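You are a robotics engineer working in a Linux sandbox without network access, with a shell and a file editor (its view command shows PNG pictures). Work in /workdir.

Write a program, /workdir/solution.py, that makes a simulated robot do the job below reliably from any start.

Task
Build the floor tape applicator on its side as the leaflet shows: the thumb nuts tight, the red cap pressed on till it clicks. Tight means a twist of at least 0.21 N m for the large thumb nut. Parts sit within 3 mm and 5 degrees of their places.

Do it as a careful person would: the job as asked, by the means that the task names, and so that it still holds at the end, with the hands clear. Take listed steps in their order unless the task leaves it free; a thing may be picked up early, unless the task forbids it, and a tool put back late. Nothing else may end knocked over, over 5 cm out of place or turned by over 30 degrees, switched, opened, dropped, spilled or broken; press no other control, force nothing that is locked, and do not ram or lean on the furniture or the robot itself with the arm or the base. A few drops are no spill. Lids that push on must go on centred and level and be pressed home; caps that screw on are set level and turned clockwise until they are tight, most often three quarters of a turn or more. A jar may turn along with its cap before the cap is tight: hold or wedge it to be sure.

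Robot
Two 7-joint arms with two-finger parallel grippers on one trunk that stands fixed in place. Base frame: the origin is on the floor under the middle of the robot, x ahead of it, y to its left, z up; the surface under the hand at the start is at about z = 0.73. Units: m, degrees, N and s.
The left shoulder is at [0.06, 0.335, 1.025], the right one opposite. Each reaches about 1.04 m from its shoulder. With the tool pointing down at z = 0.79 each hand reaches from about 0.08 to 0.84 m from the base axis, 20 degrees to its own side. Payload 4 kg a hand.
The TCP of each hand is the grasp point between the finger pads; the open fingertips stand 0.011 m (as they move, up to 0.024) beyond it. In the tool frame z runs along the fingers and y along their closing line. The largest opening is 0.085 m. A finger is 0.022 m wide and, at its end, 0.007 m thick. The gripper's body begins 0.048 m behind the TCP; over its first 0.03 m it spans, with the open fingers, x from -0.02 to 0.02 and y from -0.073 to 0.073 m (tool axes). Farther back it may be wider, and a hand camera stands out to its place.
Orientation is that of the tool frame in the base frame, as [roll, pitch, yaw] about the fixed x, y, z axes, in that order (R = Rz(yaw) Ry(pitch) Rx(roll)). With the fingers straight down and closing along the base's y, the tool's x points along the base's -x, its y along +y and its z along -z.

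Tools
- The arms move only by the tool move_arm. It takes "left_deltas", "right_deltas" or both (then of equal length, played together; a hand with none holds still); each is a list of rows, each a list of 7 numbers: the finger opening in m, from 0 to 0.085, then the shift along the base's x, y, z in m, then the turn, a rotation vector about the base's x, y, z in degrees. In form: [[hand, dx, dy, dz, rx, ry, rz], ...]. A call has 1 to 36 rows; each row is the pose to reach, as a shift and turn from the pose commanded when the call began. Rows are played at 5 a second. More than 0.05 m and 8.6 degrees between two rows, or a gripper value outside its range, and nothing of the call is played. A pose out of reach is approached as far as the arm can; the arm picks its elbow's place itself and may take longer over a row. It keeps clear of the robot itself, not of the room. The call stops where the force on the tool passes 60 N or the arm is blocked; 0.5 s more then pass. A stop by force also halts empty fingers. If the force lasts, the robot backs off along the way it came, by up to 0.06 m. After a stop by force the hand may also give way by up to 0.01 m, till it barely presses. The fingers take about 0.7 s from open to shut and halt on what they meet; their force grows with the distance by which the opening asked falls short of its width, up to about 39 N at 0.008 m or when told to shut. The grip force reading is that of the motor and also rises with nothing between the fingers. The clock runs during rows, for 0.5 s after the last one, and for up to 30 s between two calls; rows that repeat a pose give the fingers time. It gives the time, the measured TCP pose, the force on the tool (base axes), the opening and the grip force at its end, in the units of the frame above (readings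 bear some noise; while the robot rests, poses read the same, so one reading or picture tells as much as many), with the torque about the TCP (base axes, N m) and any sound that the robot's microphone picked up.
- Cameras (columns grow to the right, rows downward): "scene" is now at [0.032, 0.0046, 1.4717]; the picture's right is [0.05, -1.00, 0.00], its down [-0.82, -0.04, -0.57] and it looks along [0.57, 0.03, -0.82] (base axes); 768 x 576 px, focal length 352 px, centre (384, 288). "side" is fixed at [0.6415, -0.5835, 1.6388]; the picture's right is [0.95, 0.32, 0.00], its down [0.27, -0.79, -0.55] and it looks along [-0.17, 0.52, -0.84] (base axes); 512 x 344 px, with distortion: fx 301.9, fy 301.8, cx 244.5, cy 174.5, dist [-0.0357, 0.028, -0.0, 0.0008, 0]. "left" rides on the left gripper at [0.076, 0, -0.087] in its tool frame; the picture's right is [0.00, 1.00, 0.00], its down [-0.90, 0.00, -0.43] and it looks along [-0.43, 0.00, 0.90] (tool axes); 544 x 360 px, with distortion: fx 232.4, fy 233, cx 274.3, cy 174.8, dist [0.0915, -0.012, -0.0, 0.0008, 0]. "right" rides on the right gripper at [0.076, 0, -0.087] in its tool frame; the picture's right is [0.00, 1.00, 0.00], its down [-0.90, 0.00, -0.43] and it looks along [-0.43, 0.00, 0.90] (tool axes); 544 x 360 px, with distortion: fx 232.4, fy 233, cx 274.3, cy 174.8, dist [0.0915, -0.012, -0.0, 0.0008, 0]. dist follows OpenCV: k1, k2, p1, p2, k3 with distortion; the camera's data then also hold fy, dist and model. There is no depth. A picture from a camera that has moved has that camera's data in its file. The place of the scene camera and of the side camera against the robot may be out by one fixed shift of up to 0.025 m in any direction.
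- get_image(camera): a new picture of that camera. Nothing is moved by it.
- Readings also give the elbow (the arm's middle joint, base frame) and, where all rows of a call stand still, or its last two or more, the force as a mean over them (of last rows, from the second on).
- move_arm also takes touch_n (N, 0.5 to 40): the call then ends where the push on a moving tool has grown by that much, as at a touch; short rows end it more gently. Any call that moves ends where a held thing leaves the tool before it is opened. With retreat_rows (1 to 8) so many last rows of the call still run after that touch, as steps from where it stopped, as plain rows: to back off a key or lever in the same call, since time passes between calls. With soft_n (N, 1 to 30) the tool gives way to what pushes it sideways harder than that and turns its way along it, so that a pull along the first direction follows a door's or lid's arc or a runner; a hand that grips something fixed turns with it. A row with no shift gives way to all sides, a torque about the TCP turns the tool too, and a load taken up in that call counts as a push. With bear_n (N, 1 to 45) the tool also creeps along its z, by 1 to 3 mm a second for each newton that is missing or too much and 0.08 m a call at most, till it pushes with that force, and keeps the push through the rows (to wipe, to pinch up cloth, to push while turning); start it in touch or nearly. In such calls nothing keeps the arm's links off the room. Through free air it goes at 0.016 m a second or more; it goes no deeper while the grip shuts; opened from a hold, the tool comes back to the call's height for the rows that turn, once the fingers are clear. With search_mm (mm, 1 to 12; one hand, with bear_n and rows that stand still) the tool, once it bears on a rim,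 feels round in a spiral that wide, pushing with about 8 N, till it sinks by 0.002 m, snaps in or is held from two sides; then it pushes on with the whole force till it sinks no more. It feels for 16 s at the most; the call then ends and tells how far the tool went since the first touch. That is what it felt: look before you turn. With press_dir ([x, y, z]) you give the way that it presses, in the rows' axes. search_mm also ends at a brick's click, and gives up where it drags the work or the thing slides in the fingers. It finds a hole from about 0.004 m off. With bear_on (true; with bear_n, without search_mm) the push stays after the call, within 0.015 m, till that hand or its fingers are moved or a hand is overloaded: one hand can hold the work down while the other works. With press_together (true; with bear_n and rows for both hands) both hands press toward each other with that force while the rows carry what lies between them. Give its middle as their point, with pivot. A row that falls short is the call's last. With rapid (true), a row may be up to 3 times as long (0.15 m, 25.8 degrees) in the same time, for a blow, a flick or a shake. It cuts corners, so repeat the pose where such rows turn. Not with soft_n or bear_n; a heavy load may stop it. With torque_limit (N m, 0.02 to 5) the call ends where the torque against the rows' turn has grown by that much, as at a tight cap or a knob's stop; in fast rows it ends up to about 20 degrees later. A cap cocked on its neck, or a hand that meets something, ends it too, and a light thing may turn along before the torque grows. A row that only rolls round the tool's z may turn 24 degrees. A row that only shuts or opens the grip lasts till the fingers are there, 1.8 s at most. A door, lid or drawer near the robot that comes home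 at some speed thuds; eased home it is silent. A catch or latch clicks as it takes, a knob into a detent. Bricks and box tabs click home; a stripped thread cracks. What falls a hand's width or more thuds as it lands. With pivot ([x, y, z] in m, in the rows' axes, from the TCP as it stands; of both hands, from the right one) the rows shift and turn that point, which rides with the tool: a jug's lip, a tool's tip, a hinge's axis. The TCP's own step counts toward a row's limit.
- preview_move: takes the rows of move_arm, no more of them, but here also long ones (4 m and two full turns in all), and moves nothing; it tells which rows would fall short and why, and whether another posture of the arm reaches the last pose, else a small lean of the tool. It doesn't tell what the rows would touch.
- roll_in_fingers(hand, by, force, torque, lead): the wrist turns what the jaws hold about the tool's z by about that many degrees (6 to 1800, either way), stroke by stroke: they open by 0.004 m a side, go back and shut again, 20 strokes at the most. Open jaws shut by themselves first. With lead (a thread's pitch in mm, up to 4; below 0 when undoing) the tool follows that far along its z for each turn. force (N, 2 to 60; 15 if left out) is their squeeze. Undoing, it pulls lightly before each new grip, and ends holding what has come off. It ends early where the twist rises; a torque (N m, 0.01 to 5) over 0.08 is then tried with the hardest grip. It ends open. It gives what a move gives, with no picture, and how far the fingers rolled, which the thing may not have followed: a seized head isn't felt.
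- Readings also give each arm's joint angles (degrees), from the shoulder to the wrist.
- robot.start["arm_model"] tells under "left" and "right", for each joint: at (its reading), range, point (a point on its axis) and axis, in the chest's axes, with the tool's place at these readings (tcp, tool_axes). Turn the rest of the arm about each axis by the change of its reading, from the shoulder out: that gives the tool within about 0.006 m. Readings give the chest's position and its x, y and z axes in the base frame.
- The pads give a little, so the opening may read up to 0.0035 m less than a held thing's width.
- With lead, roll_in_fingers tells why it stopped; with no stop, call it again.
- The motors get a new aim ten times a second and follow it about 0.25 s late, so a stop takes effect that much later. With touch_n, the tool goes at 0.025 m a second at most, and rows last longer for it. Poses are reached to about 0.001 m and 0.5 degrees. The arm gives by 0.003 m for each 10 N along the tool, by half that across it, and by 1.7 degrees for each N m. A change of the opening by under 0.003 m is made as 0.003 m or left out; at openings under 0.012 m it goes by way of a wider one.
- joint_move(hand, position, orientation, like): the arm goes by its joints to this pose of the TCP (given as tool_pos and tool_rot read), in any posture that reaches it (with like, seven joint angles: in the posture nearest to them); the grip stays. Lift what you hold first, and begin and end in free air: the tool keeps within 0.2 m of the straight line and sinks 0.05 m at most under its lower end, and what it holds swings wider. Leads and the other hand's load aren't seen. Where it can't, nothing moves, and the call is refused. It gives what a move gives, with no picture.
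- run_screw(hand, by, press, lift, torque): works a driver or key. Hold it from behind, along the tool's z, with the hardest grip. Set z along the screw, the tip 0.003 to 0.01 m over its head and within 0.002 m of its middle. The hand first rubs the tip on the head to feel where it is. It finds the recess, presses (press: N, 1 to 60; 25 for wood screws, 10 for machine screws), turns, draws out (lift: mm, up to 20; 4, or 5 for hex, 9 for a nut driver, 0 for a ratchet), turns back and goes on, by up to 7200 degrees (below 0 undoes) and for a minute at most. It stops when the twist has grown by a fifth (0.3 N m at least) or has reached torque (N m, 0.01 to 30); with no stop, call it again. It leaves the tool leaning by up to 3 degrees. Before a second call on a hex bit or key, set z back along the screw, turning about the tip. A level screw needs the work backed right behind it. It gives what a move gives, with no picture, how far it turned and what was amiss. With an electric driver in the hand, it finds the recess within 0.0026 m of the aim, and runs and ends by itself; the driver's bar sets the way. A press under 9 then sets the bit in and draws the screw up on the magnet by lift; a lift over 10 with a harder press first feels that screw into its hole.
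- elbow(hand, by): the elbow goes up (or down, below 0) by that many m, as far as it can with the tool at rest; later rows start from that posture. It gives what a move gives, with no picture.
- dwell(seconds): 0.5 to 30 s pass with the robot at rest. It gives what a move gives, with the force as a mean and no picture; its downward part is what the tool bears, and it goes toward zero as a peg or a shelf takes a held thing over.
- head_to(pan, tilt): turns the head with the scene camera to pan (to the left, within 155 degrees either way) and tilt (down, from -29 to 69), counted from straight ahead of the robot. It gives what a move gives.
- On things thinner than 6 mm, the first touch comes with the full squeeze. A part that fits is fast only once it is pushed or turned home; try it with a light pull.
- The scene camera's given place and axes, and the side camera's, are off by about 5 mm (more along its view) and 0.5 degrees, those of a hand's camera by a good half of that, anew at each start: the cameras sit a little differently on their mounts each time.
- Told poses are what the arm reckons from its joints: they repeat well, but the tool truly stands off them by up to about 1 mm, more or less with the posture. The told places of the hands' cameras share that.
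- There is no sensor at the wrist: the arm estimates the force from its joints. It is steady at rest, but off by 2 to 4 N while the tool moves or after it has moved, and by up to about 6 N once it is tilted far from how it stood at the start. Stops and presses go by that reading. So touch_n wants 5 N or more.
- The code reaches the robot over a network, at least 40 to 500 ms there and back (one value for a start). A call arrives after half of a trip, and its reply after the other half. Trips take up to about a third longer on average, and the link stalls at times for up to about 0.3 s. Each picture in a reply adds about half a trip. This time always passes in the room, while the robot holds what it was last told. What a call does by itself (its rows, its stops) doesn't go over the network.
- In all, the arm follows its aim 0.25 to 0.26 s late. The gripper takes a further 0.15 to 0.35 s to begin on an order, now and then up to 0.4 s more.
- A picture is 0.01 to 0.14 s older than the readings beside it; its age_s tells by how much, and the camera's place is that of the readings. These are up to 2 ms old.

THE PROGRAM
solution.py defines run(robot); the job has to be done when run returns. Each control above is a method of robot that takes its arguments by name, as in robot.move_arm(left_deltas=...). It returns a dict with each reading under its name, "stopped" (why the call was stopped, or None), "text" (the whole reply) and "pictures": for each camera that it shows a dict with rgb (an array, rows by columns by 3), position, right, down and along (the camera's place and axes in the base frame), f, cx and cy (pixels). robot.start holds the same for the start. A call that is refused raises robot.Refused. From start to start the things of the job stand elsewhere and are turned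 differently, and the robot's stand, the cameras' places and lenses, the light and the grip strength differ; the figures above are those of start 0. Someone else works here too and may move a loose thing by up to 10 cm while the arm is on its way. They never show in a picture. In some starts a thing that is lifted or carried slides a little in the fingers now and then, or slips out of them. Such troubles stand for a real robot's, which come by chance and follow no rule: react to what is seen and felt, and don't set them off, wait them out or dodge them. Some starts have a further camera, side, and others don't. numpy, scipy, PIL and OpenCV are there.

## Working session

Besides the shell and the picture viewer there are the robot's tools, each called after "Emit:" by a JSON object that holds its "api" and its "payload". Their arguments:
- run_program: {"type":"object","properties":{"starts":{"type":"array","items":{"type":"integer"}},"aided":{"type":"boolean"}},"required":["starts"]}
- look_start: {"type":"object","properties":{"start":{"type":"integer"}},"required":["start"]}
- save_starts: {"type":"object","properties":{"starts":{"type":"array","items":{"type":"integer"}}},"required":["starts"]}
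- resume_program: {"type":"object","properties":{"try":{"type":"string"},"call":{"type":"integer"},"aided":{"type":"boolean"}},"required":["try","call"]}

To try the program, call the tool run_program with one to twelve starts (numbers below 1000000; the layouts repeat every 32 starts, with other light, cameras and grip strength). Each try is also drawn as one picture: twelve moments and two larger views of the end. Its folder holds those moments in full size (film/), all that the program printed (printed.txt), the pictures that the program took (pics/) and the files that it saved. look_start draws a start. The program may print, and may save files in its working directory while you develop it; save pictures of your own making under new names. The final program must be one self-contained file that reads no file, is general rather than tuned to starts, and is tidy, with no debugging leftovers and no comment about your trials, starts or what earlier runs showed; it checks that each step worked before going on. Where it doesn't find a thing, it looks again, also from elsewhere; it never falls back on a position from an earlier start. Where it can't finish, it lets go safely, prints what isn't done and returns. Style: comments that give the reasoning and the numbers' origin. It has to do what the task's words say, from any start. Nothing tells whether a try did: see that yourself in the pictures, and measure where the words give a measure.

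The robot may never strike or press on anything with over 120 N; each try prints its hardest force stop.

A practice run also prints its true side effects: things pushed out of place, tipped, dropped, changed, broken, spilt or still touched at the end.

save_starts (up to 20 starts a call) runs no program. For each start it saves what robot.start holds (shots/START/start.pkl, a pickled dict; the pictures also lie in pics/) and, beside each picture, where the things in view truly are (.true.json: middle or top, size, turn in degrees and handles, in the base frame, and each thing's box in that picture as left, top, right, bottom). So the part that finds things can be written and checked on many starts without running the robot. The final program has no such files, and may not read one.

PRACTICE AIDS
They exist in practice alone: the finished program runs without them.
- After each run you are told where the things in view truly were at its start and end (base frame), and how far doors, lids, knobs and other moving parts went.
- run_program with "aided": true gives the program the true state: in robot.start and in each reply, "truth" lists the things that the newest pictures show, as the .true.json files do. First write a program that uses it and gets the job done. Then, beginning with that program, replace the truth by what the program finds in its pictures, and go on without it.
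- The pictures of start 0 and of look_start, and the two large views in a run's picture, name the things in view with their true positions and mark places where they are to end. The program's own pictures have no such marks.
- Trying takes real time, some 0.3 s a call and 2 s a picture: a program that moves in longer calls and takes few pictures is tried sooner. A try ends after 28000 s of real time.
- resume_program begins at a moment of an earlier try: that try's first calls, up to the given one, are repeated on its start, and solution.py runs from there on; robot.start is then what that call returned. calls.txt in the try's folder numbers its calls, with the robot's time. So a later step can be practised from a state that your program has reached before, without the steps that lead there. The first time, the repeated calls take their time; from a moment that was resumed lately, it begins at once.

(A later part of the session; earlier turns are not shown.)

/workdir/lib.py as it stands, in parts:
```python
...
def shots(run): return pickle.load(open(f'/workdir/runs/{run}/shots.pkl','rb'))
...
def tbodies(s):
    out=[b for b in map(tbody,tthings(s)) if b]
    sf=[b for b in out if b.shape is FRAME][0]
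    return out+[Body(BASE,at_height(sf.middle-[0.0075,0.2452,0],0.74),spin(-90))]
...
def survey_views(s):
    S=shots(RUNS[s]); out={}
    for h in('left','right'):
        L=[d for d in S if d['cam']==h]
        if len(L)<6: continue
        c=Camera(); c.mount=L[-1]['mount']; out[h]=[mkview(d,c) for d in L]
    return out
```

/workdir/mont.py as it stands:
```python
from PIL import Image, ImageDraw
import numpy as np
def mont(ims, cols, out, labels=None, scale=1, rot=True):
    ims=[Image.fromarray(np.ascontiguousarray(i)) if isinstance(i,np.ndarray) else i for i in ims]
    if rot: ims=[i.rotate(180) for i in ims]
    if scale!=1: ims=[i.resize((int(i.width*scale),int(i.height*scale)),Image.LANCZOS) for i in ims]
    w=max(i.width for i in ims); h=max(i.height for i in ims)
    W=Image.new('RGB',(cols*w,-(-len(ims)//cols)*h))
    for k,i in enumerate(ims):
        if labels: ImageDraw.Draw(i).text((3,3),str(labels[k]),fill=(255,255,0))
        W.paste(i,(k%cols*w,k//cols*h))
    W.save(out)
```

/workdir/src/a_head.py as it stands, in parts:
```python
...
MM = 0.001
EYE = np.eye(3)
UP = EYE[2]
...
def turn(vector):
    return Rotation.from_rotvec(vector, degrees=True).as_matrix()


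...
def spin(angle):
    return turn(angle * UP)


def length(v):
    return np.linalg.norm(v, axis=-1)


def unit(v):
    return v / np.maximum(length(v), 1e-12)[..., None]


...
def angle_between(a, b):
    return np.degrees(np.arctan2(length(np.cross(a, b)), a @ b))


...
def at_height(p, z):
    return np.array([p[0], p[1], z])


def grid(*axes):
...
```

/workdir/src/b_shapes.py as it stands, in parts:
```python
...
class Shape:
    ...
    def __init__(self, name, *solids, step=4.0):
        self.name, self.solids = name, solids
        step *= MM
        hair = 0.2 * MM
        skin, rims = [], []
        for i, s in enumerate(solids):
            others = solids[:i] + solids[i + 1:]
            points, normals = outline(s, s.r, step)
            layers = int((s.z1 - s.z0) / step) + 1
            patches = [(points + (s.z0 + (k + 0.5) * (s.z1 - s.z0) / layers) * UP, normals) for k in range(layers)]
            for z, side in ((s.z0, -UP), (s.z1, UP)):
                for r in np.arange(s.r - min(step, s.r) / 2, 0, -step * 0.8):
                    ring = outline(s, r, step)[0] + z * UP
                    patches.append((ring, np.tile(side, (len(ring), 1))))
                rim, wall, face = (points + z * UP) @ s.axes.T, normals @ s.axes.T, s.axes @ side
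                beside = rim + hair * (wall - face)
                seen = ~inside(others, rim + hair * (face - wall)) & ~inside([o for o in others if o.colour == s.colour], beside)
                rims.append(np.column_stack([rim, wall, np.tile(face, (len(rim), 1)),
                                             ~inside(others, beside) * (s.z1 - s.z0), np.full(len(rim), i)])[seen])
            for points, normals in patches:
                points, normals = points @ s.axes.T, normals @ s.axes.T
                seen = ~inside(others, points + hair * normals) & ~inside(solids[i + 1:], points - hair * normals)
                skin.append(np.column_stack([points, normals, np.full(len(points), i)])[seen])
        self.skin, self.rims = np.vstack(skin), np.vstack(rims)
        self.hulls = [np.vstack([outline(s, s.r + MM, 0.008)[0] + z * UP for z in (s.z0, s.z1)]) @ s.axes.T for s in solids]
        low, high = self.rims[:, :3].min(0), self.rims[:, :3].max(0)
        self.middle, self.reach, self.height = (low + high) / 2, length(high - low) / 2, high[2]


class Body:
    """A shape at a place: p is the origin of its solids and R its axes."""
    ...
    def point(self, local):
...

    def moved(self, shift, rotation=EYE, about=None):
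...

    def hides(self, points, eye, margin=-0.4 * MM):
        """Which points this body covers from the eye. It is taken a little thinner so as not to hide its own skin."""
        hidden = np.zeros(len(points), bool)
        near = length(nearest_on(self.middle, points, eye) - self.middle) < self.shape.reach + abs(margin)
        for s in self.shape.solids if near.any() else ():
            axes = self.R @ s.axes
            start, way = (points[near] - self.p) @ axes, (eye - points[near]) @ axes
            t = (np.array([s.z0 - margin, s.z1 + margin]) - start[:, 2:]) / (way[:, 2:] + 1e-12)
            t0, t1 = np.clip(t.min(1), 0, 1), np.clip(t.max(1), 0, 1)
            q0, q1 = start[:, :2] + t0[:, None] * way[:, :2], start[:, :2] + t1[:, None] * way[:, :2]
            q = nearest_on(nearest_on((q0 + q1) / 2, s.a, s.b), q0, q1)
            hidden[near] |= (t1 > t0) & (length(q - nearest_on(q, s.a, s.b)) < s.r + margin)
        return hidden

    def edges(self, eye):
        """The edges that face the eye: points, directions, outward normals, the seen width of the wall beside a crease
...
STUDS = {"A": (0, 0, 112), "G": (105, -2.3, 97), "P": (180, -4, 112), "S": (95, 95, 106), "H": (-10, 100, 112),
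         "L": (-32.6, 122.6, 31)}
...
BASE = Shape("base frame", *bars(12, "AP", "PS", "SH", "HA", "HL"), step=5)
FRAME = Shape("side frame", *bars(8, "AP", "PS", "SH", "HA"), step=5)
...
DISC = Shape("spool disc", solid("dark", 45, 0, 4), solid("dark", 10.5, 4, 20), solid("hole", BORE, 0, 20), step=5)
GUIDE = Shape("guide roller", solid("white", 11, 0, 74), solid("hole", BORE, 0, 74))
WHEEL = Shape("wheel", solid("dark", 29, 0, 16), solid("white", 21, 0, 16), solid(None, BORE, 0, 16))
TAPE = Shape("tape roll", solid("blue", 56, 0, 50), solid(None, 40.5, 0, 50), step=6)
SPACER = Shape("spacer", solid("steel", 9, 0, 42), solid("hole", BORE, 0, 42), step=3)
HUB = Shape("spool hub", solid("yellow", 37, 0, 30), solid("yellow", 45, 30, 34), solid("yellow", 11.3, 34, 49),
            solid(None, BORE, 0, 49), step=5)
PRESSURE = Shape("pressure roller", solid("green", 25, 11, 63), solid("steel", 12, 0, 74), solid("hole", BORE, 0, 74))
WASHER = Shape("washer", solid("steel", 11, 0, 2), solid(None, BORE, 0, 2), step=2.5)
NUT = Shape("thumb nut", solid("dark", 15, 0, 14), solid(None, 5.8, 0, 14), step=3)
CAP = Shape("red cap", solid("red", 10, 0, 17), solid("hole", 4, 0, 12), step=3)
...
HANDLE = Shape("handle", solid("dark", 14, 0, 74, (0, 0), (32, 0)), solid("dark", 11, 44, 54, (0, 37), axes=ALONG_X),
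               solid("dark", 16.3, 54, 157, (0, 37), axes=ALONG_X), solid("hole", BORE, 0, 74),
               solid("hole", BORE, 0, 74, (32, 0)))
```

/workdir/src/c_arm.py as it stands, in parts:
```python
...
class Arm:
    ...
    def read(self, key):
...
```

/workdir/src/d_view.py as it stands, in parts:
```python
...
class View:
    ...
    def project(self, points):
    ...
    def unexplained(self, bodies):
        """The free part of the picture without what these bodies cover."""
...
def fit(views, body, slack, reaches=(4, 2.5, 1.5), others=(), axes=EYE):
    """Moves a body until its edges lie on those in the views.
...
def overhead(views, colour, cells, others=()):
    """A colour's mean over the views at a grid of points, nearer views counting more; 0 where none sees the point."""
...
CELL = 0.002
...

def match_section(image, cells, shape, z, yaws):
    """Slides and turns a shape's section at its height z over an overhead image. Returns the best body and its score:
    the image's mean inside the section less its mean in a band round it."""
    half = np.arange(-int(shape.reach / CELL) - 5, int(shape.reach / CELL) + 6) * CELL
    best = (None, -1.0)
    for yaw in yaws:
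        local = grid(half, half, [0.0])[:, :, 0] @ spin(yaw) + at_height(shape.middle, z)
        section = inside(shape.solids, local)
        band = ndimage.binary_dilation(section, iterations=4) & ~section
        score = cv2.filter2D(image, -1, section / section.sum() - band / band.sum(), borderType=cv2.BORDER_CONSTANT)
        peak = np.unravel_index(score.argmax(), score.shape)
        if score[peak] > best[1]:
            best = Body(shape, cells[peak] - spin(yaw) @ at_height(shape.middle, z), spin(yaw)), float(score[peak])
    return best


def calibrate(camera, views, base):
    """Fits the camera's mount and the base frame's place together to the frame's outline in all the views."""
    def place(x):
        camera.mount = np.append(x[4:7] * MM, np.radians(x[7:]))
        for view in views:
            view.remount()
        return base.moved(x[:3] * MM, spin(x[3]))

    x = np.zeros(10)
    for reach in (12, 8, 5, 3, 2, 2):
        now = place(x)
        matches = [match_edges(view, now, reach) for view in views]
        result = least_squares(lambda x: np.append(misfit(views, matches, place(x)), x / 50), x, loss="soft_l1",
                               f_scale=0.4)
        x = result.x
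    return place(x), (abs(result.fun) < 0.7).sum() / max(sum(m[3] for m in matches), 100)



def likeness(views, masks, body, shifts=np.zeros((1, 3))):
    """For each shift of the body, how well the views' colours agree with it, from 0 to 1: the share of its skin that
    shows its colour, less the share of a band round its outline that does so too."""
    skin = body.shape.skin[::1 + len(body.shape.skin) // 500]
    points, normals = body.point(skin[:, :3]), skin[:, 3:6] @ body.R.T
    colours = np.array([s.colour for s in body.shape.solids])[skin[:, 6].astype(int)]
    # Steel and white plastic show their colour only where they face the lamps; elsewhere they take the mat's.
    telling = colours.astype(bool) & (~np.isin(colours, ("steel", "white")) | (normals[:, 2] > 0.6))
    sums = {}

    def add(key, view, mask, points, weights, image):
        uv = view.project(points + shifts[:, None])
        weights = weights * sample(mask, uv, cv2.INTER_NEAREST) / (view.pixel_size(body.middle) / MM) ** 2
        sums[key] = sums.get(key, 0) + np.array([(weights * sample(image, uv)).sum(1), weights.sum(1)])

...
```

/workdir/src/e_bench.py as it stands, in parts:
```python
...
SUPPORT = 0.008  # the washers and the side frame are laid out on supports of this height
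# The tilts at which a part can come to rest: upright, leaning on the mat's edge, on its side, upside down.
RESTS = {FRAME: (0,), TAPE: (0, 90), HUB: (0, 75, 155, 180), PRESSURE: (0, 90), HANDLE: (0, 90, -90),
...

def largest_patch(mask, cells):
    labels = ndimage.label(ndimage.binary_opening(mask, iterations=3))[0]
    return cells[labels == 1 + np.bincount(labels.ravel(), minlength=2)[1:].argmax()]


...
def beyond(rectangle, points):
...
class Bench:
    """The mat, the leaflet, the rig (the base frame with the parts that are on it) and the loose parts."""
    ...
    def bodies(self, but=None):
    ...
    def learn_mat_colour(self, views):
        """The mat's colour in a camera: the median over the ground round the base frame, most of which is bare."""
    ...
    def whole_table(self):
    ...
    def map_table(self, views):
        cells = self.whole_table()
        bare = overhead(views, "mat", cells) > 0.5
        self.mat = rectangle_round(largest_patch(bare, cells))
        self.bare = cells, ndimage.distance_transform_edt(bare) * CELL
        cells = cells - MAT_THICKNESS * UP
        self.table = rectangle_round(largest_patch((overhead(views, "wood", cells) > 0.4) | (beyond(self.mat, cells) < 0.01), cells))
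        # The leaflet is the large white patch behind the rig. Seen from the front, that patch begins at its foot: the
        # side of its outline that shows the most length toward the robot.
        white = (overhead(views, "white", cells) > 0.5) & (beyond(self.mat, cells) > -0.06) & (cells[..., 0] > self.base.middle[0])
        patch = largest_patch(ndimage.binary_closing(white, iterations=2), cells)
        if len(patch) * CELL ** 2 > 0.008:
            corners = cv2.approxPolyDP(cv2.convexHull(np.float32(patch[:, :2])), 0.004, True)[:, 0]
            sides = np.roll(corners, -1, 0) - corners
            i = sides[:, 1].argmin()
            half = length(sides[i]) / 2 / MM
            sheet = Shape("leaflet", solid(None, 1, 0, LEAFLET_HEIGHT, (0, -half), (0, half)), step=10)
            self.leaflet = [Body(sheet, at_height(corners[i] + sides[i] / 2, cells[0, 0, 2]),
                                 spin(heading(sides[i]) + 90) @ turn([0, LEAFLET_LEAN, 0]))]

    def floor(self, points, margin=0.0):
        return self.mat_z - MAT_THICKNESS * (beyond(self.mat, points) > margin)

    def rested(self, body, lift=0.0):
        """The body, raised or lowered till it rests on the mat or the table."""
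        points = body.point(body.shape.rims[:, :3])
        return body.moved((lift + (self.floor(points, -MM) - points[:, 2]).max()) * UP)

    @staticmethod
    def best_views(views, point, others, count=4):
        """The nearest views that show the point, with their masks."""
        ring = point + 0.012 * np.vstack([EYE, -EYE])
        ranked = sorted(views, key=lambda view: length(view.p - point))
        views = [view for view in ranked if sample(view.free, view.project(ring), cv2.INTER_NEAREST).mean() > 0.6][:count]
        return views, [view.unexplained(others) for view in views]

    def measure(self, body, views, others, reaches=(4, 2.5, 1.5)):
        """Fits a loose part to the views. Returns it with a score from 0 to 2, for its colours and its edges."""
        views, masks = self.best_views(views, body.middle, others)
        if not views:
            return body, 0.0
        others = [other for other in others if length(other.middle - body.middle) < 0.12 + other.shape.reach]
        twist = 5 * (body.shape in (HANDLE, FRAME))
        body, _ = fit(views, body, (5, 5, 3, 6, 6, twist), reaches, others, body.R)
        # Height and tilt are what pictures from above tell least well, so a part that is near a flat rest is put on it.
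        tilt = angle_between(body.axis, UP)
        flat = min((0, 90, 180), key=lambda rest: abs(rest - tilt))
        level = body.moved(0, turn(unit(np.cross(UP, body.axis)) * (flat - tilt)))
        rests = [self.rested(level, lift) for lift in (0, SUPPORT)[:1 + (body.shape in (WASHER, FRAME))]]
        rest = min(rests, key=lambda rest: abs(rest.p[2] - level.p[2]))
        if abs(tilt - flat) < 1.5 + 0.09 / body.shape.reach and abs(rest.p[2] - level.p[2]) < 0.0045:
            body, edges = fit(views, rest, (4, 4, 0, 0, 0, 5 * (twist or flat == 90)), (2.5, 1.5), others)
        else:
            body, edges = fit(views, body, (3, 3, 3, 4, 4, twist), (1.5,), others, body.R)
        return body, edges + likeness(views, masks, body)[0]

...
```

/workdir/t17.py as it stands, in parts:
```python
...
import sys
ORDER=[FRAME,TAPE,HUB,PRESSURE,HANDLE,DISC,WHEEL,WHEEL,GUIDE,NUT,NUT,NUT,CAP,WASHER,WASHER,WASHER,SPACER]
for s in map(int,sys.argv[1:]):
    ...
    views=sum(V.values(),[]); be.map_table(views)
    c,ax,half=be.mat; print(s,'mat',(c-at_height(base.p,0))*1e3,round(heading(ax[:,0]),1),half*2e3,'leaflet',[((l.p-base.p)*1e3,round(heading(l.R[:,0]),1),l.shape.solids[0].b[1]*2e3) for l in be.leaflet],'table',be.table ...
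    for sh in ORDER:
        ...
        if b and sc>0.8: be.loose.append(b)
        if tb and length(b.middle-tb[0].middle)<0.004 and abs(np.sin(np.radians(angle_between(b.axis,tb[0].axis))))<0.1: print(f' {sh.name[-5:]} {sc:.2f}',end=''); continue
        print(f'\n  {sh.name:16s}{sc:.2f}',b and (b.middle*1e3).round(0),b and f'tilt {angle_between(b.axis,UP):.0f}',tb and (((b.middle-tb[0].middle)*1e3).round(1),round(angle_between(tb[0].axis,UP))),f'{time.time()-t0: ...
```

```bash
cd /workdir && python3 - <<'E'
s=open('src/d_view.py').read()
a=s.index('def match_section'); b=s.index('def calibrate')
s=s[:a]+'''def match_plan(image, cells, model, colour, yaws, count=1):
    """Slides and turns a body, as it looks from above in this colour, over an overhead image of that colour.

    Returns the best places as (body, score): the image's mean where the body has the colour less its mean round that.
    """
    points = model.point(model.shape.skin[:, :3])[model.lit(colour)] - model.middle
    half = int(model.shape.reach / CELL) + 6
    best, best_yaw = np.full(image.shape, -1.0), np.zeros(image.shape)
    for yaw in yaws:
        plan = np.zeros((2 * half + 1,) * 2, bool)
        plan[tuple(np.round(half + (points @ spin(yaw).T)[:, :2] / CELL).astype(int).T)] = True
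        plan = ndimage.binary_closing(plan, iterations=1 + (model.shape.reach > 0.03))
        band = ndimage.binary_dilation(plan, iterations=4) & ~plan
        score = cv2.filter2D(image, -1, plan / plan.sum() - band / band.sum(), borderType=cv2.BORDER_CONSTANT)
        best_yaw[score > best] = yaw
        best = np.maximum(best, score)
    best[best < ndimage.maximum_filter(best, 9)] = 0
    return [(model.moved(at_height(cells.reshape(-1, 3)[i] - model.middle, 0), spin(best_yaw.flat[i])), best.flat[i])
            for i in np.argsort(-best, None)[:count]]


'''+s[b:]
s=s.replace('''    colours = np.array([s.colour for s in body.shape.solids])[skin[:, 6].astype(int)]
''','''    colours = body.shape.colours[skin[:, 6].astype(int)]
''')
open('src/d_view.py','w').write(s)

s=open('src/b_shapes.py').read()
s=s.replace("        self.hulls =","        self.colours = np.array([s.colour for s in solids])\n        self.hulls =")
s=s.replace('''    def hides(self''','''    def lit(self, colour):
        """Which of the skin's points face up and have this colour."""
        skin = self.shape.skin
        return (skin[:, 3:6] @ self.R[2] > 0.5) & (self.shape.colours[skin[:, 6].astype(int)] == colour)

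    def hides(self''')
open('src/b_shapes.py','w').write(s)

s=open('src/e_bench.py').read()
a=s.index('# The tilts at'); b=s.index('def largest_patch')
s=s[:a]+'''# The tilts at which a part can come to rest: upright, on its side, upside down. Large and plain ones come first, so
# that they are accounted for when the small ones are looked for.
RESTS = {FRAME: (0,), TAPE: (0, 90), HUB: (0, 75, 155, 180), PRESSURE: (0, 90), HANDLE: (0, 90, -90),
         DISC: (0, 155, 180), WHEEL: (0, 90), GUIDE: (0, 90), CAP: (0, 90, 180), WASHER: (0,), NUT: (0, 90),
         SPACER: (0, 90)}
ALIKE_BOTH_WAYS_UP = (TAPE, PRESSURE, WHEEL, GUIDE, NUT, WASHER, SPACER)


def find_base(views, cells):
    """The base frame, on a mat at the cells' height: of the two orange frames, the one with a lug at L."""
    model, top = Body(BASE, cells[0, 0]), cells + BASE.height * UP
    image = overhead(views, "orange", top)
    for base, score in match_plan(image, cells, model, "orange", range(0, 360, 3), 3):
        lug = length(top - base.point(np.append(STUDS["L"][:2], 12) * MM)) < 0.008
        if score > 0.4 and lug.any() and image[lug].mean() > 0.5:
            return base
    return None


'''+s[b:]
a=s.index('    def rested'); b=s.index('    @staticmethod')
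s=s[:a]+'''    def clear_of_leaflet(self, points):
        """Whether points are on the table and neither behind the leaflet nor at its very foot."""
        clear = beyond(self.table, points) < -0.005
        for sheet in self.leaflet:
            q = (points - sheet.p) @ sheet.R
            clear &= (q[..., 0] < -0.008) | (abs(q[..., 1]) > sheet.shape.solids[0].b[1] + 0.02)
        return clear

    def settled(self, body, lift=0.0):
        """The body as it comes to rest at its place: level, or tipped over the mat's edge where that lowers it most."""
        def rested(body):
            points = body.point(body.shape.rims[:, :3])
            return body.moved((lift + (self.floor(points) - points[:, 2]).max()) * UP)

        tilt = angle_between(body.axis, UP)
        rest = min(np.abs(RESTS[body.shape] + (180,) * (body.shape in ALIKE_BOTH_WAYS_UP)), key=lambda r: abs(r - tilt))
        body = body.moved(0, turn(unit(np.cross(UP, body.axis)) * (rest - tilt)))
        if not 0 < beyond(self.mat, body.middle) < body.shape.reach:
            return rested(body)
        edge = np.cross(UP, unit(beyond(self.mat, body.middle + MM * EYE) - beyond(self.mat, body.middle)))
        return min((rested(body.moved(0, turn(edge * angle))) for angle in range(0, 42, 2)), key=lambda b: b.middle[2])

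'''+s[b:]
a=s.index('    def measure')
s=s[:a]+'''    def measure(self, body, views, others):
        """Fits a loose part to the views. Returns it with a score from 0 to 2, for its colours and its edges."""
        views, masks = self.best_views(views, body.middle, others)
        if not views:
            return body, 0.0
        for reach in (0.4 * body.shape.reach ** 0.5 / 4, 0.004):
            shifts = grid(*[np.linspace(-reach, reach, 7)] * 2, [0.0]).reshape(-1, 3)
            body = body.moved(shifts[(likeness(views, masks, body, shifts) - length(shifts)).argmax()])
        others = [other for other in others if length(other.middle - body.middle) < 0.12 + other.shape.reach]
        twist = 5 * (body.shape in (HANDLE, FRAME))
        # Height and tilt are what pictures from above tell least well, so a plain rest on the floor is preferred.
        fits = [(*fit(views, body, (5, 5, 4, 8, 8, twist), others=others, axes=body.R), -0.15)]
        for lift in (0, SUPPORT)[:1 + (body.shape in (WASHER, FRAME))]:
            rest = self.settled(fits[0][0] if twist else body, lift)
            fits.append((*fit(views, rest, (5, 5, 0, 0, 0, 8 * (twist or abs(rest.axis[2]) < 0.95)), others=others), 0))
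        return max(((body, edges + likeness(views, masks, body)[0] + bias) for body, edges, bias in fits),
                   key=lambda result: result[1])

    def find(self, shape, views, cells, others):
        """The best match for a part within the cells, other than the known bodies, and its score."""
        best = (None, 0.0)
        for tilt in RESTS[shape]:
            colour = "white" if shape is WHEEL and tilt == 0 else shape.solids[0].colour
            lift = SUPPORT * (shape in (WASHER, FRAME))
            model = Body(shape, np.zeros(3), turn([tilt, 0, 0]))
            heights = model.point(shape.skin[:, :3])[:, 2]
            top = cells + UP * (self.floor(cells) - cells[..., 2] + lift + heights[model.lit(colour)].mean() - heights.min())[..., None]
            image = overhead(views, colour, top, others)
            yaws = range(0, 360, 3 if shape is FRAME else 15 if shape is HANDLE or tilt % 180 else 360)
            places = match_plan(image, cells, model, colour, yaws, 12)
            for guess, _ in [(b, s) for b, s in places if s > max(0.12, 0.5 * places[0][1]) and self.clear_of_leaflet(b.middle)][:4]:
                for flip in (0, 180)[:1 + (shape not in ALIKE_BOTH_WAYS_UP and len(yaws) == 24)]:
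                    body, score = self.measure(self.settled(guess.moved(0, spin(flip)), lift), views, others)
                    if score - 0.1 * (tilt != 0) > best[1]:
                        best = body, score - 0.1 * (tilt != 0)
        return best
'''
s=s.replace("(0.4 * body.shape.reach ** 0.5 / 4, 0.004)","(0.006 + 0.15 * body.shape.reach, 0.003)")
s=s.replace("half = length(sides[i]) / 2 / MM\n","half = length(sides[i]) / 2 / MM + 8\n")
open('src/e_bench.py','w').write(s)
s=open('t17.py').read()
s=s.replace("GUIDE,NUT,NUT,NUT,CAP,WASHER,WASHER,WASHER,SPACER","GUIDE,CAP,WASHER,WASHER,WASHER,NUT,NUT,NUT,SPACER").replace("print(s,'mat'","print();print(s,'mat'").replace("{sc:.2f}',end","{sc:.2f}/{time.time()-t0:.0f}s',end")
open('t17.py','w').write(s)
E
export OMP_NUM_THREADS=1; (python3 t17.py 9 8 > v/o1.txt 2>&1 & python3 t17.py 11 6 > v/o2.txt 2>&1; wait); cat v/o1.txt v/o2.txt
```

```text
9 mat [ 82.75 -74.46   0.  ] 0.0 [356. 892.] leaflet [(array([327.75,  19.54, -10.  ]), np.float64(4.5), np.float64(427.24688720703125))] table [1194.  552.] 2.0
 frame 1.78/3s  roll 1.61/2s l hub 1.71/4s oller 1.33/2s andle 1.35/6s  disc 1.70/3s wheel 1.55/1s
  wheel           0.54 [ 592. -564.  739.] tilt 10 (array([ -50. , -838.8,   -9.1]), 0) 1.1s
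 oller 1.56/1s
  red cap         1.35 [ 680. -419.  737.] tilt 180 [] 2.3s

  washer          0.00 None None [] 0.7s

  washer          0.00 None None [] 0.4s

  washer          0.00 None None [] 0.4s
 b nut 1.27/1s b nut 1.23/1s
  thumb nut       0.00 None None [] 1.0s

  spacer          0.00 None None [] 1.1s

8 mat [ 79.72 -74.49   0.  ] 0.0 [350. 892.] leaflet [(array([ 324.72, -100.49,  -10.  ]), np.float64(-7.1), np.float64(421.09750366210943))] table [ 551.96 1201.13] 1.9
 frame 1.89/3s  roll 1.46/2s l hub 1.59/4s
  pressure roller 0.00 None None [] 1.4s
 andle 1.44/6s  disc 1.56/3s wheel 1.58/1s wheel 1.42/1s oller 1.17/1s
  red cap         1.49 [ 769. -466.  747.] tilt 6 [] 2.2s

  washer          0.00 None None [] 0.7s

  washer          0.00 None None [] 0.4s

  washer          0.00 None None [] 0.4s
 b nut 1.26/1s
  thumb nut       0.00 None None [] 0.9s

  thumb nut       0.00 None None [] 0.9s

  spacer          0.74 [ 487. -603.  740.] tilt 90 (array([-254.3, -615.6,  -21.2]), 0) 1.0s

11 mat [ 81.41 -75.56   0.  ] 89.8 [890.14 352.88] leaflet [(array([316.15, -77.94, -10.  ]), np.float64(2.0), np.float64(420.242431640625))] table [ 550. 1190.] 1.9
 frame 1.86/3s  roll 1.69/2s l hub 1.76/4s
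  pressure roller 0.00 None None [] 1.5s
 andle 1.36/5s  disc 1.80/3s wheel 1.51/1s wheel 1.22/1s
  guide roller    0.85 [ 677. -556.  742.] tilt 90 (array([ 239. , -433.2,  -35.4]), 0) 1.2s

  red cap         0.93 [666. 596. 739.] tilt 0 [] 2.1s

  washer          0.00 None None [] 0.7s

  washer          0.00 None None [] 0.4s

  washer          0.00 None None [] 0.4s
 b nut 1.32/1s b nut 1.23/1s b nut 0.83/1s
  spacer          0.30 [ 891. -554.  740.] tilt 90 (array([ 145.4, -642.9,  -21.5]), 0) 0.9s

6 mat [80.16 -0.94  0.  ] 90.0 [744. 352.] leaflet [(array([290.16, -90.94, -10.  ]), np.float64(-2.5), np.float64(430.39111328125))] table [550. 976.] 1.0
 frame 1.90/2s
  tape roll       0.00 None None [] 0.7s

  spool hub       0.66 [692. 533. 755.] tilt 0 (array([ 64.3, 937.5, -10.2]), 0) 2.3s

  pressure roller 0.00 None None [] 0.8s
 andle 1.40/3s  disc 1.84/1s wheel 1.51/1s wheel 1.43/1s
  guide roller    0.00 None None [] 0.6s

  red cap         0.90 [669. 611. 740.] tilt 90 [] 1.5s

  washer          0.00 None None [] 0.4s

  washer          0.00 None None [] 0.2s

  washer          0.00 None None [] 0.2s

  thumb nut       0.00 None None [] 0.6s

  thumb nut       0.00 None None [] 0.6s

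  thumb nut       0.00 None None [] 0.6s

  spacer          0.86 [772. 205. 739.] tilt 90 (array([0. , 1.8, 1.2]), 90) 0.7s
```

```bash
cd /workdir && cat > t18.py <<'E'
from lib import *
import sys
s=int(sys.argv[1]); V=survey_views(s); B=tbodies(s)
base=calibrate(V['left'][0].camera,V['left'][:5],B[-1])[0]
be=Bench(base)
for h in V: be.learn_mat_colour(V[h][:5])
views=sum(V.values(),[]); be.map_table(views)
cells=be.whole_table(); ims=[]
for v in views[:8]+views[15:19]:
    ims.append((v.rgb*(0.4+0.6*v.unexplained(be.bodies())[...,None])).astype(np.uint8)[::2,::2])
mont(ims,4,'v/a.png',rot=False)
for sh,col,z in((WASHER,'steel',0.01),(PRESSURE,'green',0.063),(NUT,'dark',0.014)):
    im=overhead(views,col,cells+z*UP,be.bodies())
    print([((b.middle*1e3).round(0).tolist(),round(float(s),2),bool(be.clear_of_leaflet(b.middle))) for b,s in match_plan(im,cells,Body(sh,np.zeros(3)),col,[0],8)])
E
python3 t18.py 8
```

```text
[([768.0, -150.0, 1.0], 0.65, False), ([768.0, -96.0, 1.0], 0.65, False), ([770.0, -206.0, 1.0], 0.61, False), ([892.0, 102.0, 1.0], 0.36, False), ([946.0, -640.0, 1.0], 0.33, False), ([246.0, -628.0, 1.0], 0.32, False), ([246.0, -448.0, 1.0], 0.31, False), ([876.0, -310.0, 1.0], 0.31, False)]
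[([540.0, -254.0, 37.0], 0.4, False), ([552.0, -226.0, 37.0], 0.16, False), ([572.0, -266.0, 37.0], 0.12, False), ([506.0, -252.0, 37.0], 0.08, False), ([554.0, -200.0, 37.0], 0.06, False), ([546.0, -286.0, 37.0], 0.05, False), ([534.0, -174.0, 37.0], 0.04, False), ([580.0, -288.0, 37.0], 0.03, False)]
[([736.0, -50.0, 7.0], 0.58, False), ([768.0, -402.0, 7.0], 0.57, True), ([766.0, -320.0, 7.0], 0.53, False), ([766.0, -94.0, 7.0], 0.45, False), ([766.0, -148.0, 7.0], 0.42, False), ([768.0, -204.0, 7.0], 0.36, False), ([250.0, 416.0, 7.0], 0.33, False), ([248.0, -276.0, 7.0], 0.29, False)]
```

View /workdir/v/a.png

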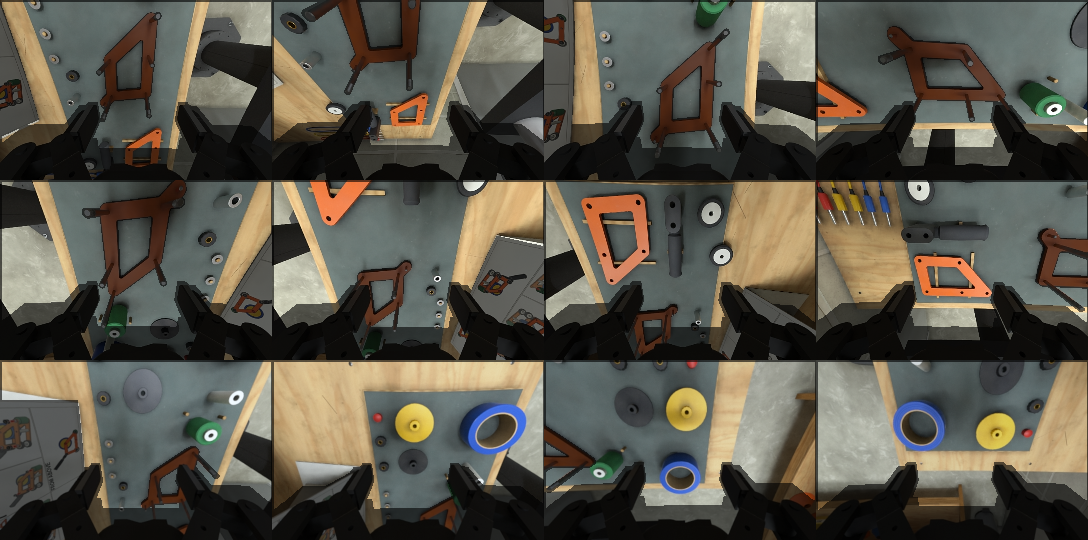

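```bash
cd /workdir && python3 - <<'E'
s=open('src/e_bench.py').read()
s=s.replace("model = Body(shape, np.zeros(3), turn([tilt, 0, 0]))","model = Body(shape, self.mat_z * UP, turn([tilt, 0, 0]))")
s=s.replace("self.clear_of_leaflet(b.middle)][:4]","self.clear_of_leaflet(at_height(b.middle, self.mat_z))][:4]")
open('src/e_bench.py','w').write(s)
E
export OMP_NUM_THREADS=1; (python3 t17.py 9 8 1 2 4 > v/o1.txt 2>&1 & python3 t17.py 11 6 5 7 10 14 > v/o2.txt 2>&1; wait); cat v/o1.txt v/o2.txt | grep -v '^$' | sed -e 's/array//g; s/np.float64//g' | cut -c1-170
```

```text
9 mat [ 82.75 -74.46   0.  ] 0.0 [356. 892.] leaflet [(([327.75,  19.54, -10.  ]), (4.5), (427.24688720703125))] table [1194.  552.] 1.9
 frame 1.78/3s  roll 1.61/1s l hub 1.71/4s oller 1.33/2s andle 1.35/6s  disc 1.70/3s wheel 1.55/1s wheel 1.34/1s oller 1.56/1s
  red cap         1.35 [ 680. -419.  737.] tilt 180 [] 2.3s
 asher 1.30/1s asher 1.22/1s asher 1.20/1s b nut 1.27/2s b nut 1.23/2s
  thumb nut       1.08 [ 575. -126.  737.] tilt 1 (([ 4.3, -1.2, -9.7]), 0) 1.6s
 pacer 1.46/1s
8 mat [ 79.72 -74.49   0.  ] 0.0 [350. 892.] leaflet [(([ 324.72, -100.49,  -10.  ]), (-7.1), (421.09750366210943))] table [ 551.96 1201.13] 1.8
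 frame 1.89/3s  roll 1.46/2s l hub 1.59/4s oller 1.41/2s andle 1.44/6s  disc 1.56/3s wheel 1.58/1s wheel 1.42/1s oller 1.26/1s
  red cap         1.49 [ 769. -466.  747.] tilt 6 [] 2.3s
 asher 1.48/1s asher 1.37/1s asher 1.34/0s b nut 1.26/1s b nut 1.23/1s b nut 1.11/1s
  spacer          1.52 [744.  14. 758.] tilt 1 (([ 3. ,  0.6, -3.3]), 0) 1.3s
1 mat [ 80.3  -26.82   0.  ] 90.0 [792. 348.] leaflet [(([339.3 , -42.82, -10.  ]), (-13.8), (417.6416015625))] table [1018.  550.] 1.0
 frame 1.91/2s
  tape roll       0.29 [650. 382. 791.] tilt 78 (([220.8, 871.5,  26.1]), 0) 0.9s
  spool hub       0.63 [639. 465. 756.] tilt 0 (([ 61.1, 919.5,  -9.4]), 0) 2.1s
 oller 1.51/1s andle 1.33/4s
  spool disc      1.61 [ 574. -313.  751.] tilt 180 (([-3.7, 17.1,  1.1]), 0) 1.5s
 wheel 1.54/1s wheel 1.42/1s oller 1.53/1s
  red cap         0.97 [618. 553. 741.] tilt 90 [] 1.2s
 asher 1.83/1s asher 1.79/0s asher 1.78/0s b nut 1.27/1s
  thumb nut       0.83 [467. 322. 748.] tilt 0 (([-141.2,  396.5,    1.1]), 0) 1.1s
  thumb nut       0.63 [521. -25. 756.] tilt 90 (([-87.4,  49.7,   9.1]), 0) 1.1s
 pacer 1.58/1s
2 mat [79.19 -8.91  0.  ] 90.0 [760. 350.] leaflet [(([312.19, -80.91, -10.  ]), (-3.9), (394.8930969238281))] table [976. 550.] 1.1
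 frame 1.91/2s
  tape roll       0.36 [584. 396. 788.] tilt 90 (([232.8, 908.8,  22.6]), 0) 1.0s
  spool hub       0.62 [586. 436. 772.] tilt 75 (([ 57.9, 890.9,   7.4]), 0) 2.2s
 oller 1.70/1s andle 1.45/4s  disc 1.91/2s wheel 1.55/1s wheel 1.50/1s
  guide roller    0.86 [ 302. -237.  777.] tilt 0 (([-64.7,  96.2,   0.3]), 0) 0.8s
  red cap         1.68 [ 322. -343.  749.] tilt 0 [] 1.4s
 asher 1.67/1s asher 1.63/0s asher 1.58/0s b nut 1.32/1s
  thumb nut       0.61 [468. -16. 747.] tilt 0 (([-91. , 144.4,   0.3]), 0) 1.3s
  thumb nut       0.61 [468. -16. 747.] tilt 0 (([-91. , 144.4,   0.3]), 0) 1.2s
 pacer 1.63/1s
4 mat [ 80.34 -35.79   0.  ] 0.0 [348. 814.] leaflet [(([294.34, -60.79, -10.  ]), (-1.4), (426.1219177246094))] table [1037.85  561.73] 1.1
 frame 1.87/2s
  tape roll       0.18 [ 449. -212.  797.] tilt 90 (([ 58.5, 154. ,  31.7]), 0) 1.0s
  spool hub       0.59 [650. 522. 755.] tilt 180 (([ 71.6, 927.5,  -9.8]), 0) 2.5s
 oller 1.50/1s andle 1.37/4s  disc 1.80/2s wheel 1.34/1s wheel 1.31/1s oller 1.62/1s
  red cap         0.85 [618. 579. 741.] tilt 90 [] 1.6s
 asher 1.76/1s asher 1.72/0s asher 1.71/0s
  thumb nut       1.24 [ 654. -289.  751.] tilt 13 (([ 1.5, -1.5,  3.6]), 0) 1.0s
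 b nut 0.99/1s
  thumb nut       0.64 [594. 617. 744.] tilt 11 (([-89.5, 820.3,  -3.3]), 0) 1.0s
 pacer 1.46/1s
11 mat [ 81.41 -75.56   0.  ] 89.8 [890.14 352.88] leaflet [(([316.15, -77.94, -10.  ]), (2.0), (420.242431640625))] table [ 550. 1190.] 2.0
 frame 1.86/3s  roll 1.69/2s l hub 1.76/4s oller 1.66/2s andle 1.36/6s  disc 1.80/2s wheel 1.51/1s wheel 1.22/1s oller 1.65/1s
  red cap         1.49 [ 711. -245.  746.] tilt 5 [] 2.4s
 asher 1.64/1s asher 1.62/1s asher 1.60/1s b nut 1.32/2s b nut 1.23/2s b nut 0.83/1s pacer 1.52/1s
6 mat [80.16 -0.94  0.  ] 90.0 [744. 352.] leaflet [(([290.16, -90.94, -10.  ]), (-2.5), (430.39111328125))] table [550. 976.] 1.0
 frame 1.90/2s
  tape roll       0.42 [ 518. -238.  796.] tilt 90 (([43.5, 70. , 31.3]), 0) 1.0s
  spool hub       0.66 [692. 533. 755.] tilt 0 (([ 64.3, 937.5, -10.2]), 0) 2.2s
 oller 1.63/1s andle 1.40/4s  disc 1.84/1s wheel 1.51/1s wheel 1.43/1s oller 1.75/1s
  red cap         0.90 [669. 611. 740.] tilt 90 [] 1.5s
 asher 1.74/1s asher 1.68/0s asher 1.63/0s b nut 1.19/1s
  thumb nut       0.56 [566.  26. 755.] tilt 90 (([-160. ,  227.4,    8.3]), 0) 1.2s
  thumb nut       0.56 [566.  26. 755.] tilt 90 (([-160. ,  227.4,    8.3]), 0) 1.2s
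  spacer          0.86 [772. 205. 739.] tilt 90 (([0. , 1.8, 1.2]), 90) 0.7s
5 mat [ 80.38 -20.76   0.  ] 90.0 [784. 352.] leaflet [(([325.38, -83.76, -10.  ]), (2.6), (368.3634338378906))] table [1012.  550.] 1.1
 frame 1.88/2s
  tape roll       0.26 [670. 449. 788.] tilt 94 (([222.4, 877.8,  22.9]), 0) 1.0s
  spool hub       0.58 [726. 454. 755.] tilt 0 (([103.3, 882.6, -10.1]), 0) 2.2s
 oller 1.54/1s andle 1.45/4s  disc 1.78/1s wheel 1.52/1s wheel 1.12/1s oller 1.66/1s
  red cap         0.99 [665. 598. 739.] tilt 0 (([-46.5, 994.4, -10.1]), 0) 1.4s
 asher 1.76/1s asher 1.71/0s asher 1.64/0s
  thumb nut       0.99 [ 384. -298.  744.] tilt 30 (([-8.4, -8.9, -3. ]), 0) 1.1s
  thumb nut       0.69 [522. 372. 747.] tilt 0 (([129.7, 661.3,   0.4]), 0) 1.2s
  thumb nut       0.69 [522. 372. 747.] tilt 0 (([129.7, 661.3,   0.4]), 0) 1.2s
 pacer 1.73/1s
7 mat [ 80.2 -24.9   0. ] 90.0 [788. 352.] leaflet [(([318.2, -99.9, -10. ]), (5.0), (357.3209533691407))] table [ 550. 1022.] 1.0
 frame 1.92/2s
  tape roll       0.44 [686. 515. 786.] tilt 90 (([209.6, 920.3,  21.3]), 0) 1.0s
  spool hub       0.60 [690. 569. 755.] tilt 0 (([ 61.9, 923.9, -10.1]), 0) 2.2s
 oller 1.61/1s andle 1.38/4s  disc 1.91/1s wheel 1.31/1s
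  wheel           1.08 [775. 303. 738.] tilt 0 (([ 6.2,  1.7, -5.6]), 13) 0.9s
 oller 1.63/1s
  red cap         0.97 [668. 631. 740.] tilt 90 [] 1.3s
 asher 1.73/1s asher 1.68/0s asher 1.68/0s b nut 1.37/1s
  thumb nut       0.64 [527. 424. 747.] tilt 0 (([-132.3,  485.9,    0.4]), 0) 1.3s
  thumb nut       0.64 [527. 424. 747.] tilt 0 (([-132.3,  485.9,    0.4]), 0) 1.3s
 pacer 1.63/1s
10 mat [80.16  1.34  0.  ] 89.8 [736.74 350.18] leaflet [(([312.27, -98.85, -10.  ]), (3.6), (366.6907653808594))] table [1046.61  566.38] 1.1
 frame 1.91/2s
  tape roll       0.18 [642. 369. 790.] tilt 78 (([228.1, 766.9,  25.4]), 0) 1.0s
  spool hub       0.57 [643. 467. 755.] tilt 0 (([ 86.8, 908.5, -10.1]), 0) 2.4s
 oller 1.55/1s andle 1.35/4s  disc 1.49/1s wheel 1.30/1s wheel 1.08/1s oller 1.71/1s
  red cap         0.95 [619. 557. 740.] tilt 90 [] 1.4s
 asher 1.78/1s asher 1.71/0s asher 1.65/0s b nut 1.05/1s
  thumb nut       0.59 [556.  -4. 755.] tilt 90 (([-118.5,   41.5,    8.4]), 0) 0.8s
  thumb nut       0.59 [556.  -4. 755.] tilt 90 (([-118.5,   41.5,    8.4]), 0) 0.9s
 pacer 1.48/1s
14 mat [ 79.24 -16.87   0.  ] 90.0 [776. 350.] leaflet [(([ 308.24, -127.87,  -10.  ]), (-0.4), (328.00640869140625))] table [1002.  550.] 1.1
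 frame 1.83/2s
  tape roll       0.22 [620. 448. 787.] tilt 94 (([238.3, 861.1,  22.4]), 0) 1.0s
  spool hub       0.67 [644. 531. 754.] tilt 0 (([ 79.7, 924. , -10.6]), 0) 2.1s
 oller 1.58/1s
  handle          0.92 [ 569. -309.  756.] tilt 90 (([  16.1, -709.3,   -8.2]), 5) 3.3s
  spool disc      0.64 [538. 357. 750.] tilt 0 (([-39.7, 636.9,  -0.1]), 0) 2.2s
 wheel 1.21/1s wheel 1.21/1s oller 1.69/1s
  red cap         0.82 [620. 598. 738.] tilt 0 (([ -48.1, 1013.4,  -10.6]), 0) 1.4s
 asher 1.67/1s asher 1.61/0s asher 1.53/0s b nut 1.28/1s
  thumb nut       0.81 [546. 330. 747.] tilt 0 (([-67.6, 492.2,  -0.1]), 0) 1.2s
  thumb nut       0.94 [543. 326. 755.] tilt 105 (([-70.6, 488. ,   8.5]), 0) 1.2s
 pacer 1.48/1s
```

```bash
cd /workdir && cat >> lib.py <<'E'
def crop(v,p,bodies=(),h=24,sc=6,col=None):
    c=v.project(p).astype(int); src=v.rgb if col is None else np.dstack([v.colour(col)*255]*3)
    im=np.pad(src,((h,h),(h,h),(0,0)))[c[1]:c[1]+2*h,c[0]:c[0]+2*h].clip(0,255).astype(np.uint8)
    if im.shape[:2]!=(2*h,2*h): return np.zeros((2*h*sc,2*h*sc,3),np.uint8)
    im=cv2.resize(im,None,fx=sc,fy=sc,interpolation=cv2.INTER_CUBIC)
    for b in bodies:
        for u in ((v.project(b.edges(v.p)[:,:3])-c+h+0.5)*sc-0.5).round().astype(int): cv2.circle(im,(int(u[0]),int(u[1])),1,(0,255,255),-1)
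    return im
def setup(s):
    V=survey_views(s); B=tbodies(s)
    be=Bench(calibrate(V['left'][0].camera,V['left'][:5],B[-1])[0])
    for h in V: be.learn_mat_colour(V[h][:5])
    views=sum(V.values(),[]); be.map_table(views); return be,views,B
E
cat > t19.py <<'E'
from lib import *
ims=[]
for s,sh,k,h,sc in((9,NUT,0,22,6),(11,NUT,0,22,6),(1,NUT,0,22,6),(7,WHEEL,1,44,3),(14,HANDLE,0,132,1)):
    be,views,B=setup(s)
    b=sorted([b for b in B if b.shape is sh],key=lambda b:-b.p[1])[k]; b=b.moved((be.mat_z-0.74)*UP)
    vs,_=be.best_views(views,b.middle,[],3)
    for v in vs: ims+= [crop(v,b.middle,[b],h,sc),crop(v,b.middle,[],h,sc,'dark')]
mont(ims,6,'v/a.png',rot=False)
E
python3 t19.py
```

```text
(no output)
```

View /workdir/v/a.png

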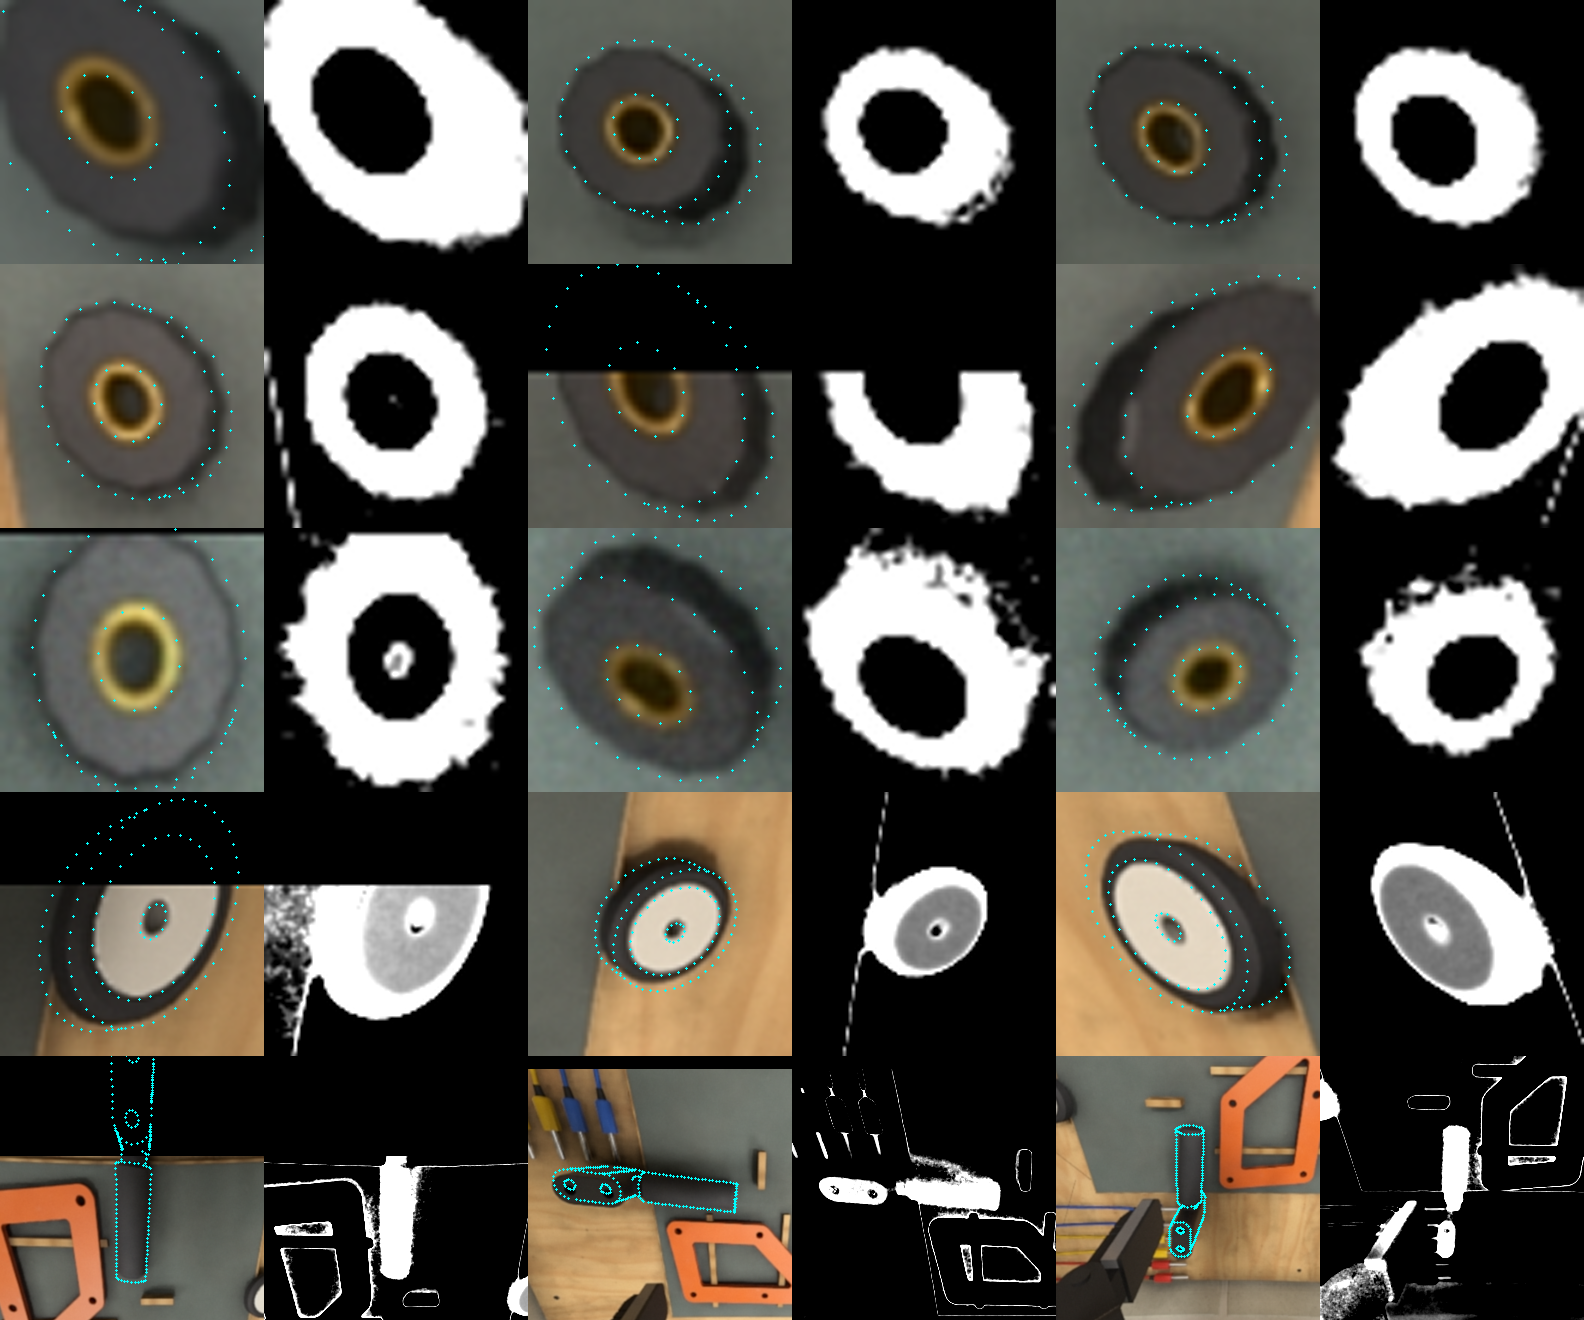

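```bash
cd /workdir && cat > t20.py <<'E'
from lib import *
for r in('008_start2','008_start13','009_start13','010_start13','007_start9'):
    try:
        S=shots(r); print(r,len(S),type(S[0]), S[0].keys() if isinstance(S[0],dict) else [type(x) for x in S[0]])
    except Exception as e: print(r,e)
E
python3 t20.py; ls runs/010_start13 runs/010_start13/pics | head -30; ls runs/008_start2/pics | wc -l
```

```text
008_start2 63 <class 'dict'> dict_keys(['tag', 'hand', 'pic', 'pos', 'rot', 'gap', 'truth', 'n', 'mount'])
008_start13 68 <class 'dict'> dict_keys(['tag', 'hand', 'pic', 'pos', 'rot', 'gap', 'truth', 'n', 'mount'])
009_start13 43 <class 'dict'> dict_keys(['tag', 'hand', 'pic', 'pos', 'rot', 'gap', 'truth', 'n', 'mount'])
010_start13 47 <class 'dict'> dict_keys(['tag', 'hand', 'pic', 'pos', 'rot', 'gap', 'truth', 'n', 'mount'])
007_start9 55 <class 'dict'> dict_keys(['tag', 'hand', 'pic', 'pos', 'rot', 'gap', 'truth', 'n', 'mount'])
runs/010_start13:
calls.txt
film
film.png
log.txt
pics
printed.txt
shots.pkl
solution.py

runs/010_start13/pics:
240_right.json
240_right.png
242_right.json
242_right.png
246_right.json
246_right.png
248_right.json
248_right.png
253_right.json
253_right.png
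255_right.json
255_right.png
259_right.json
259_right.png
261_right.json
261_right.png
266_right.json
266_right.png
268_right.json
134
```

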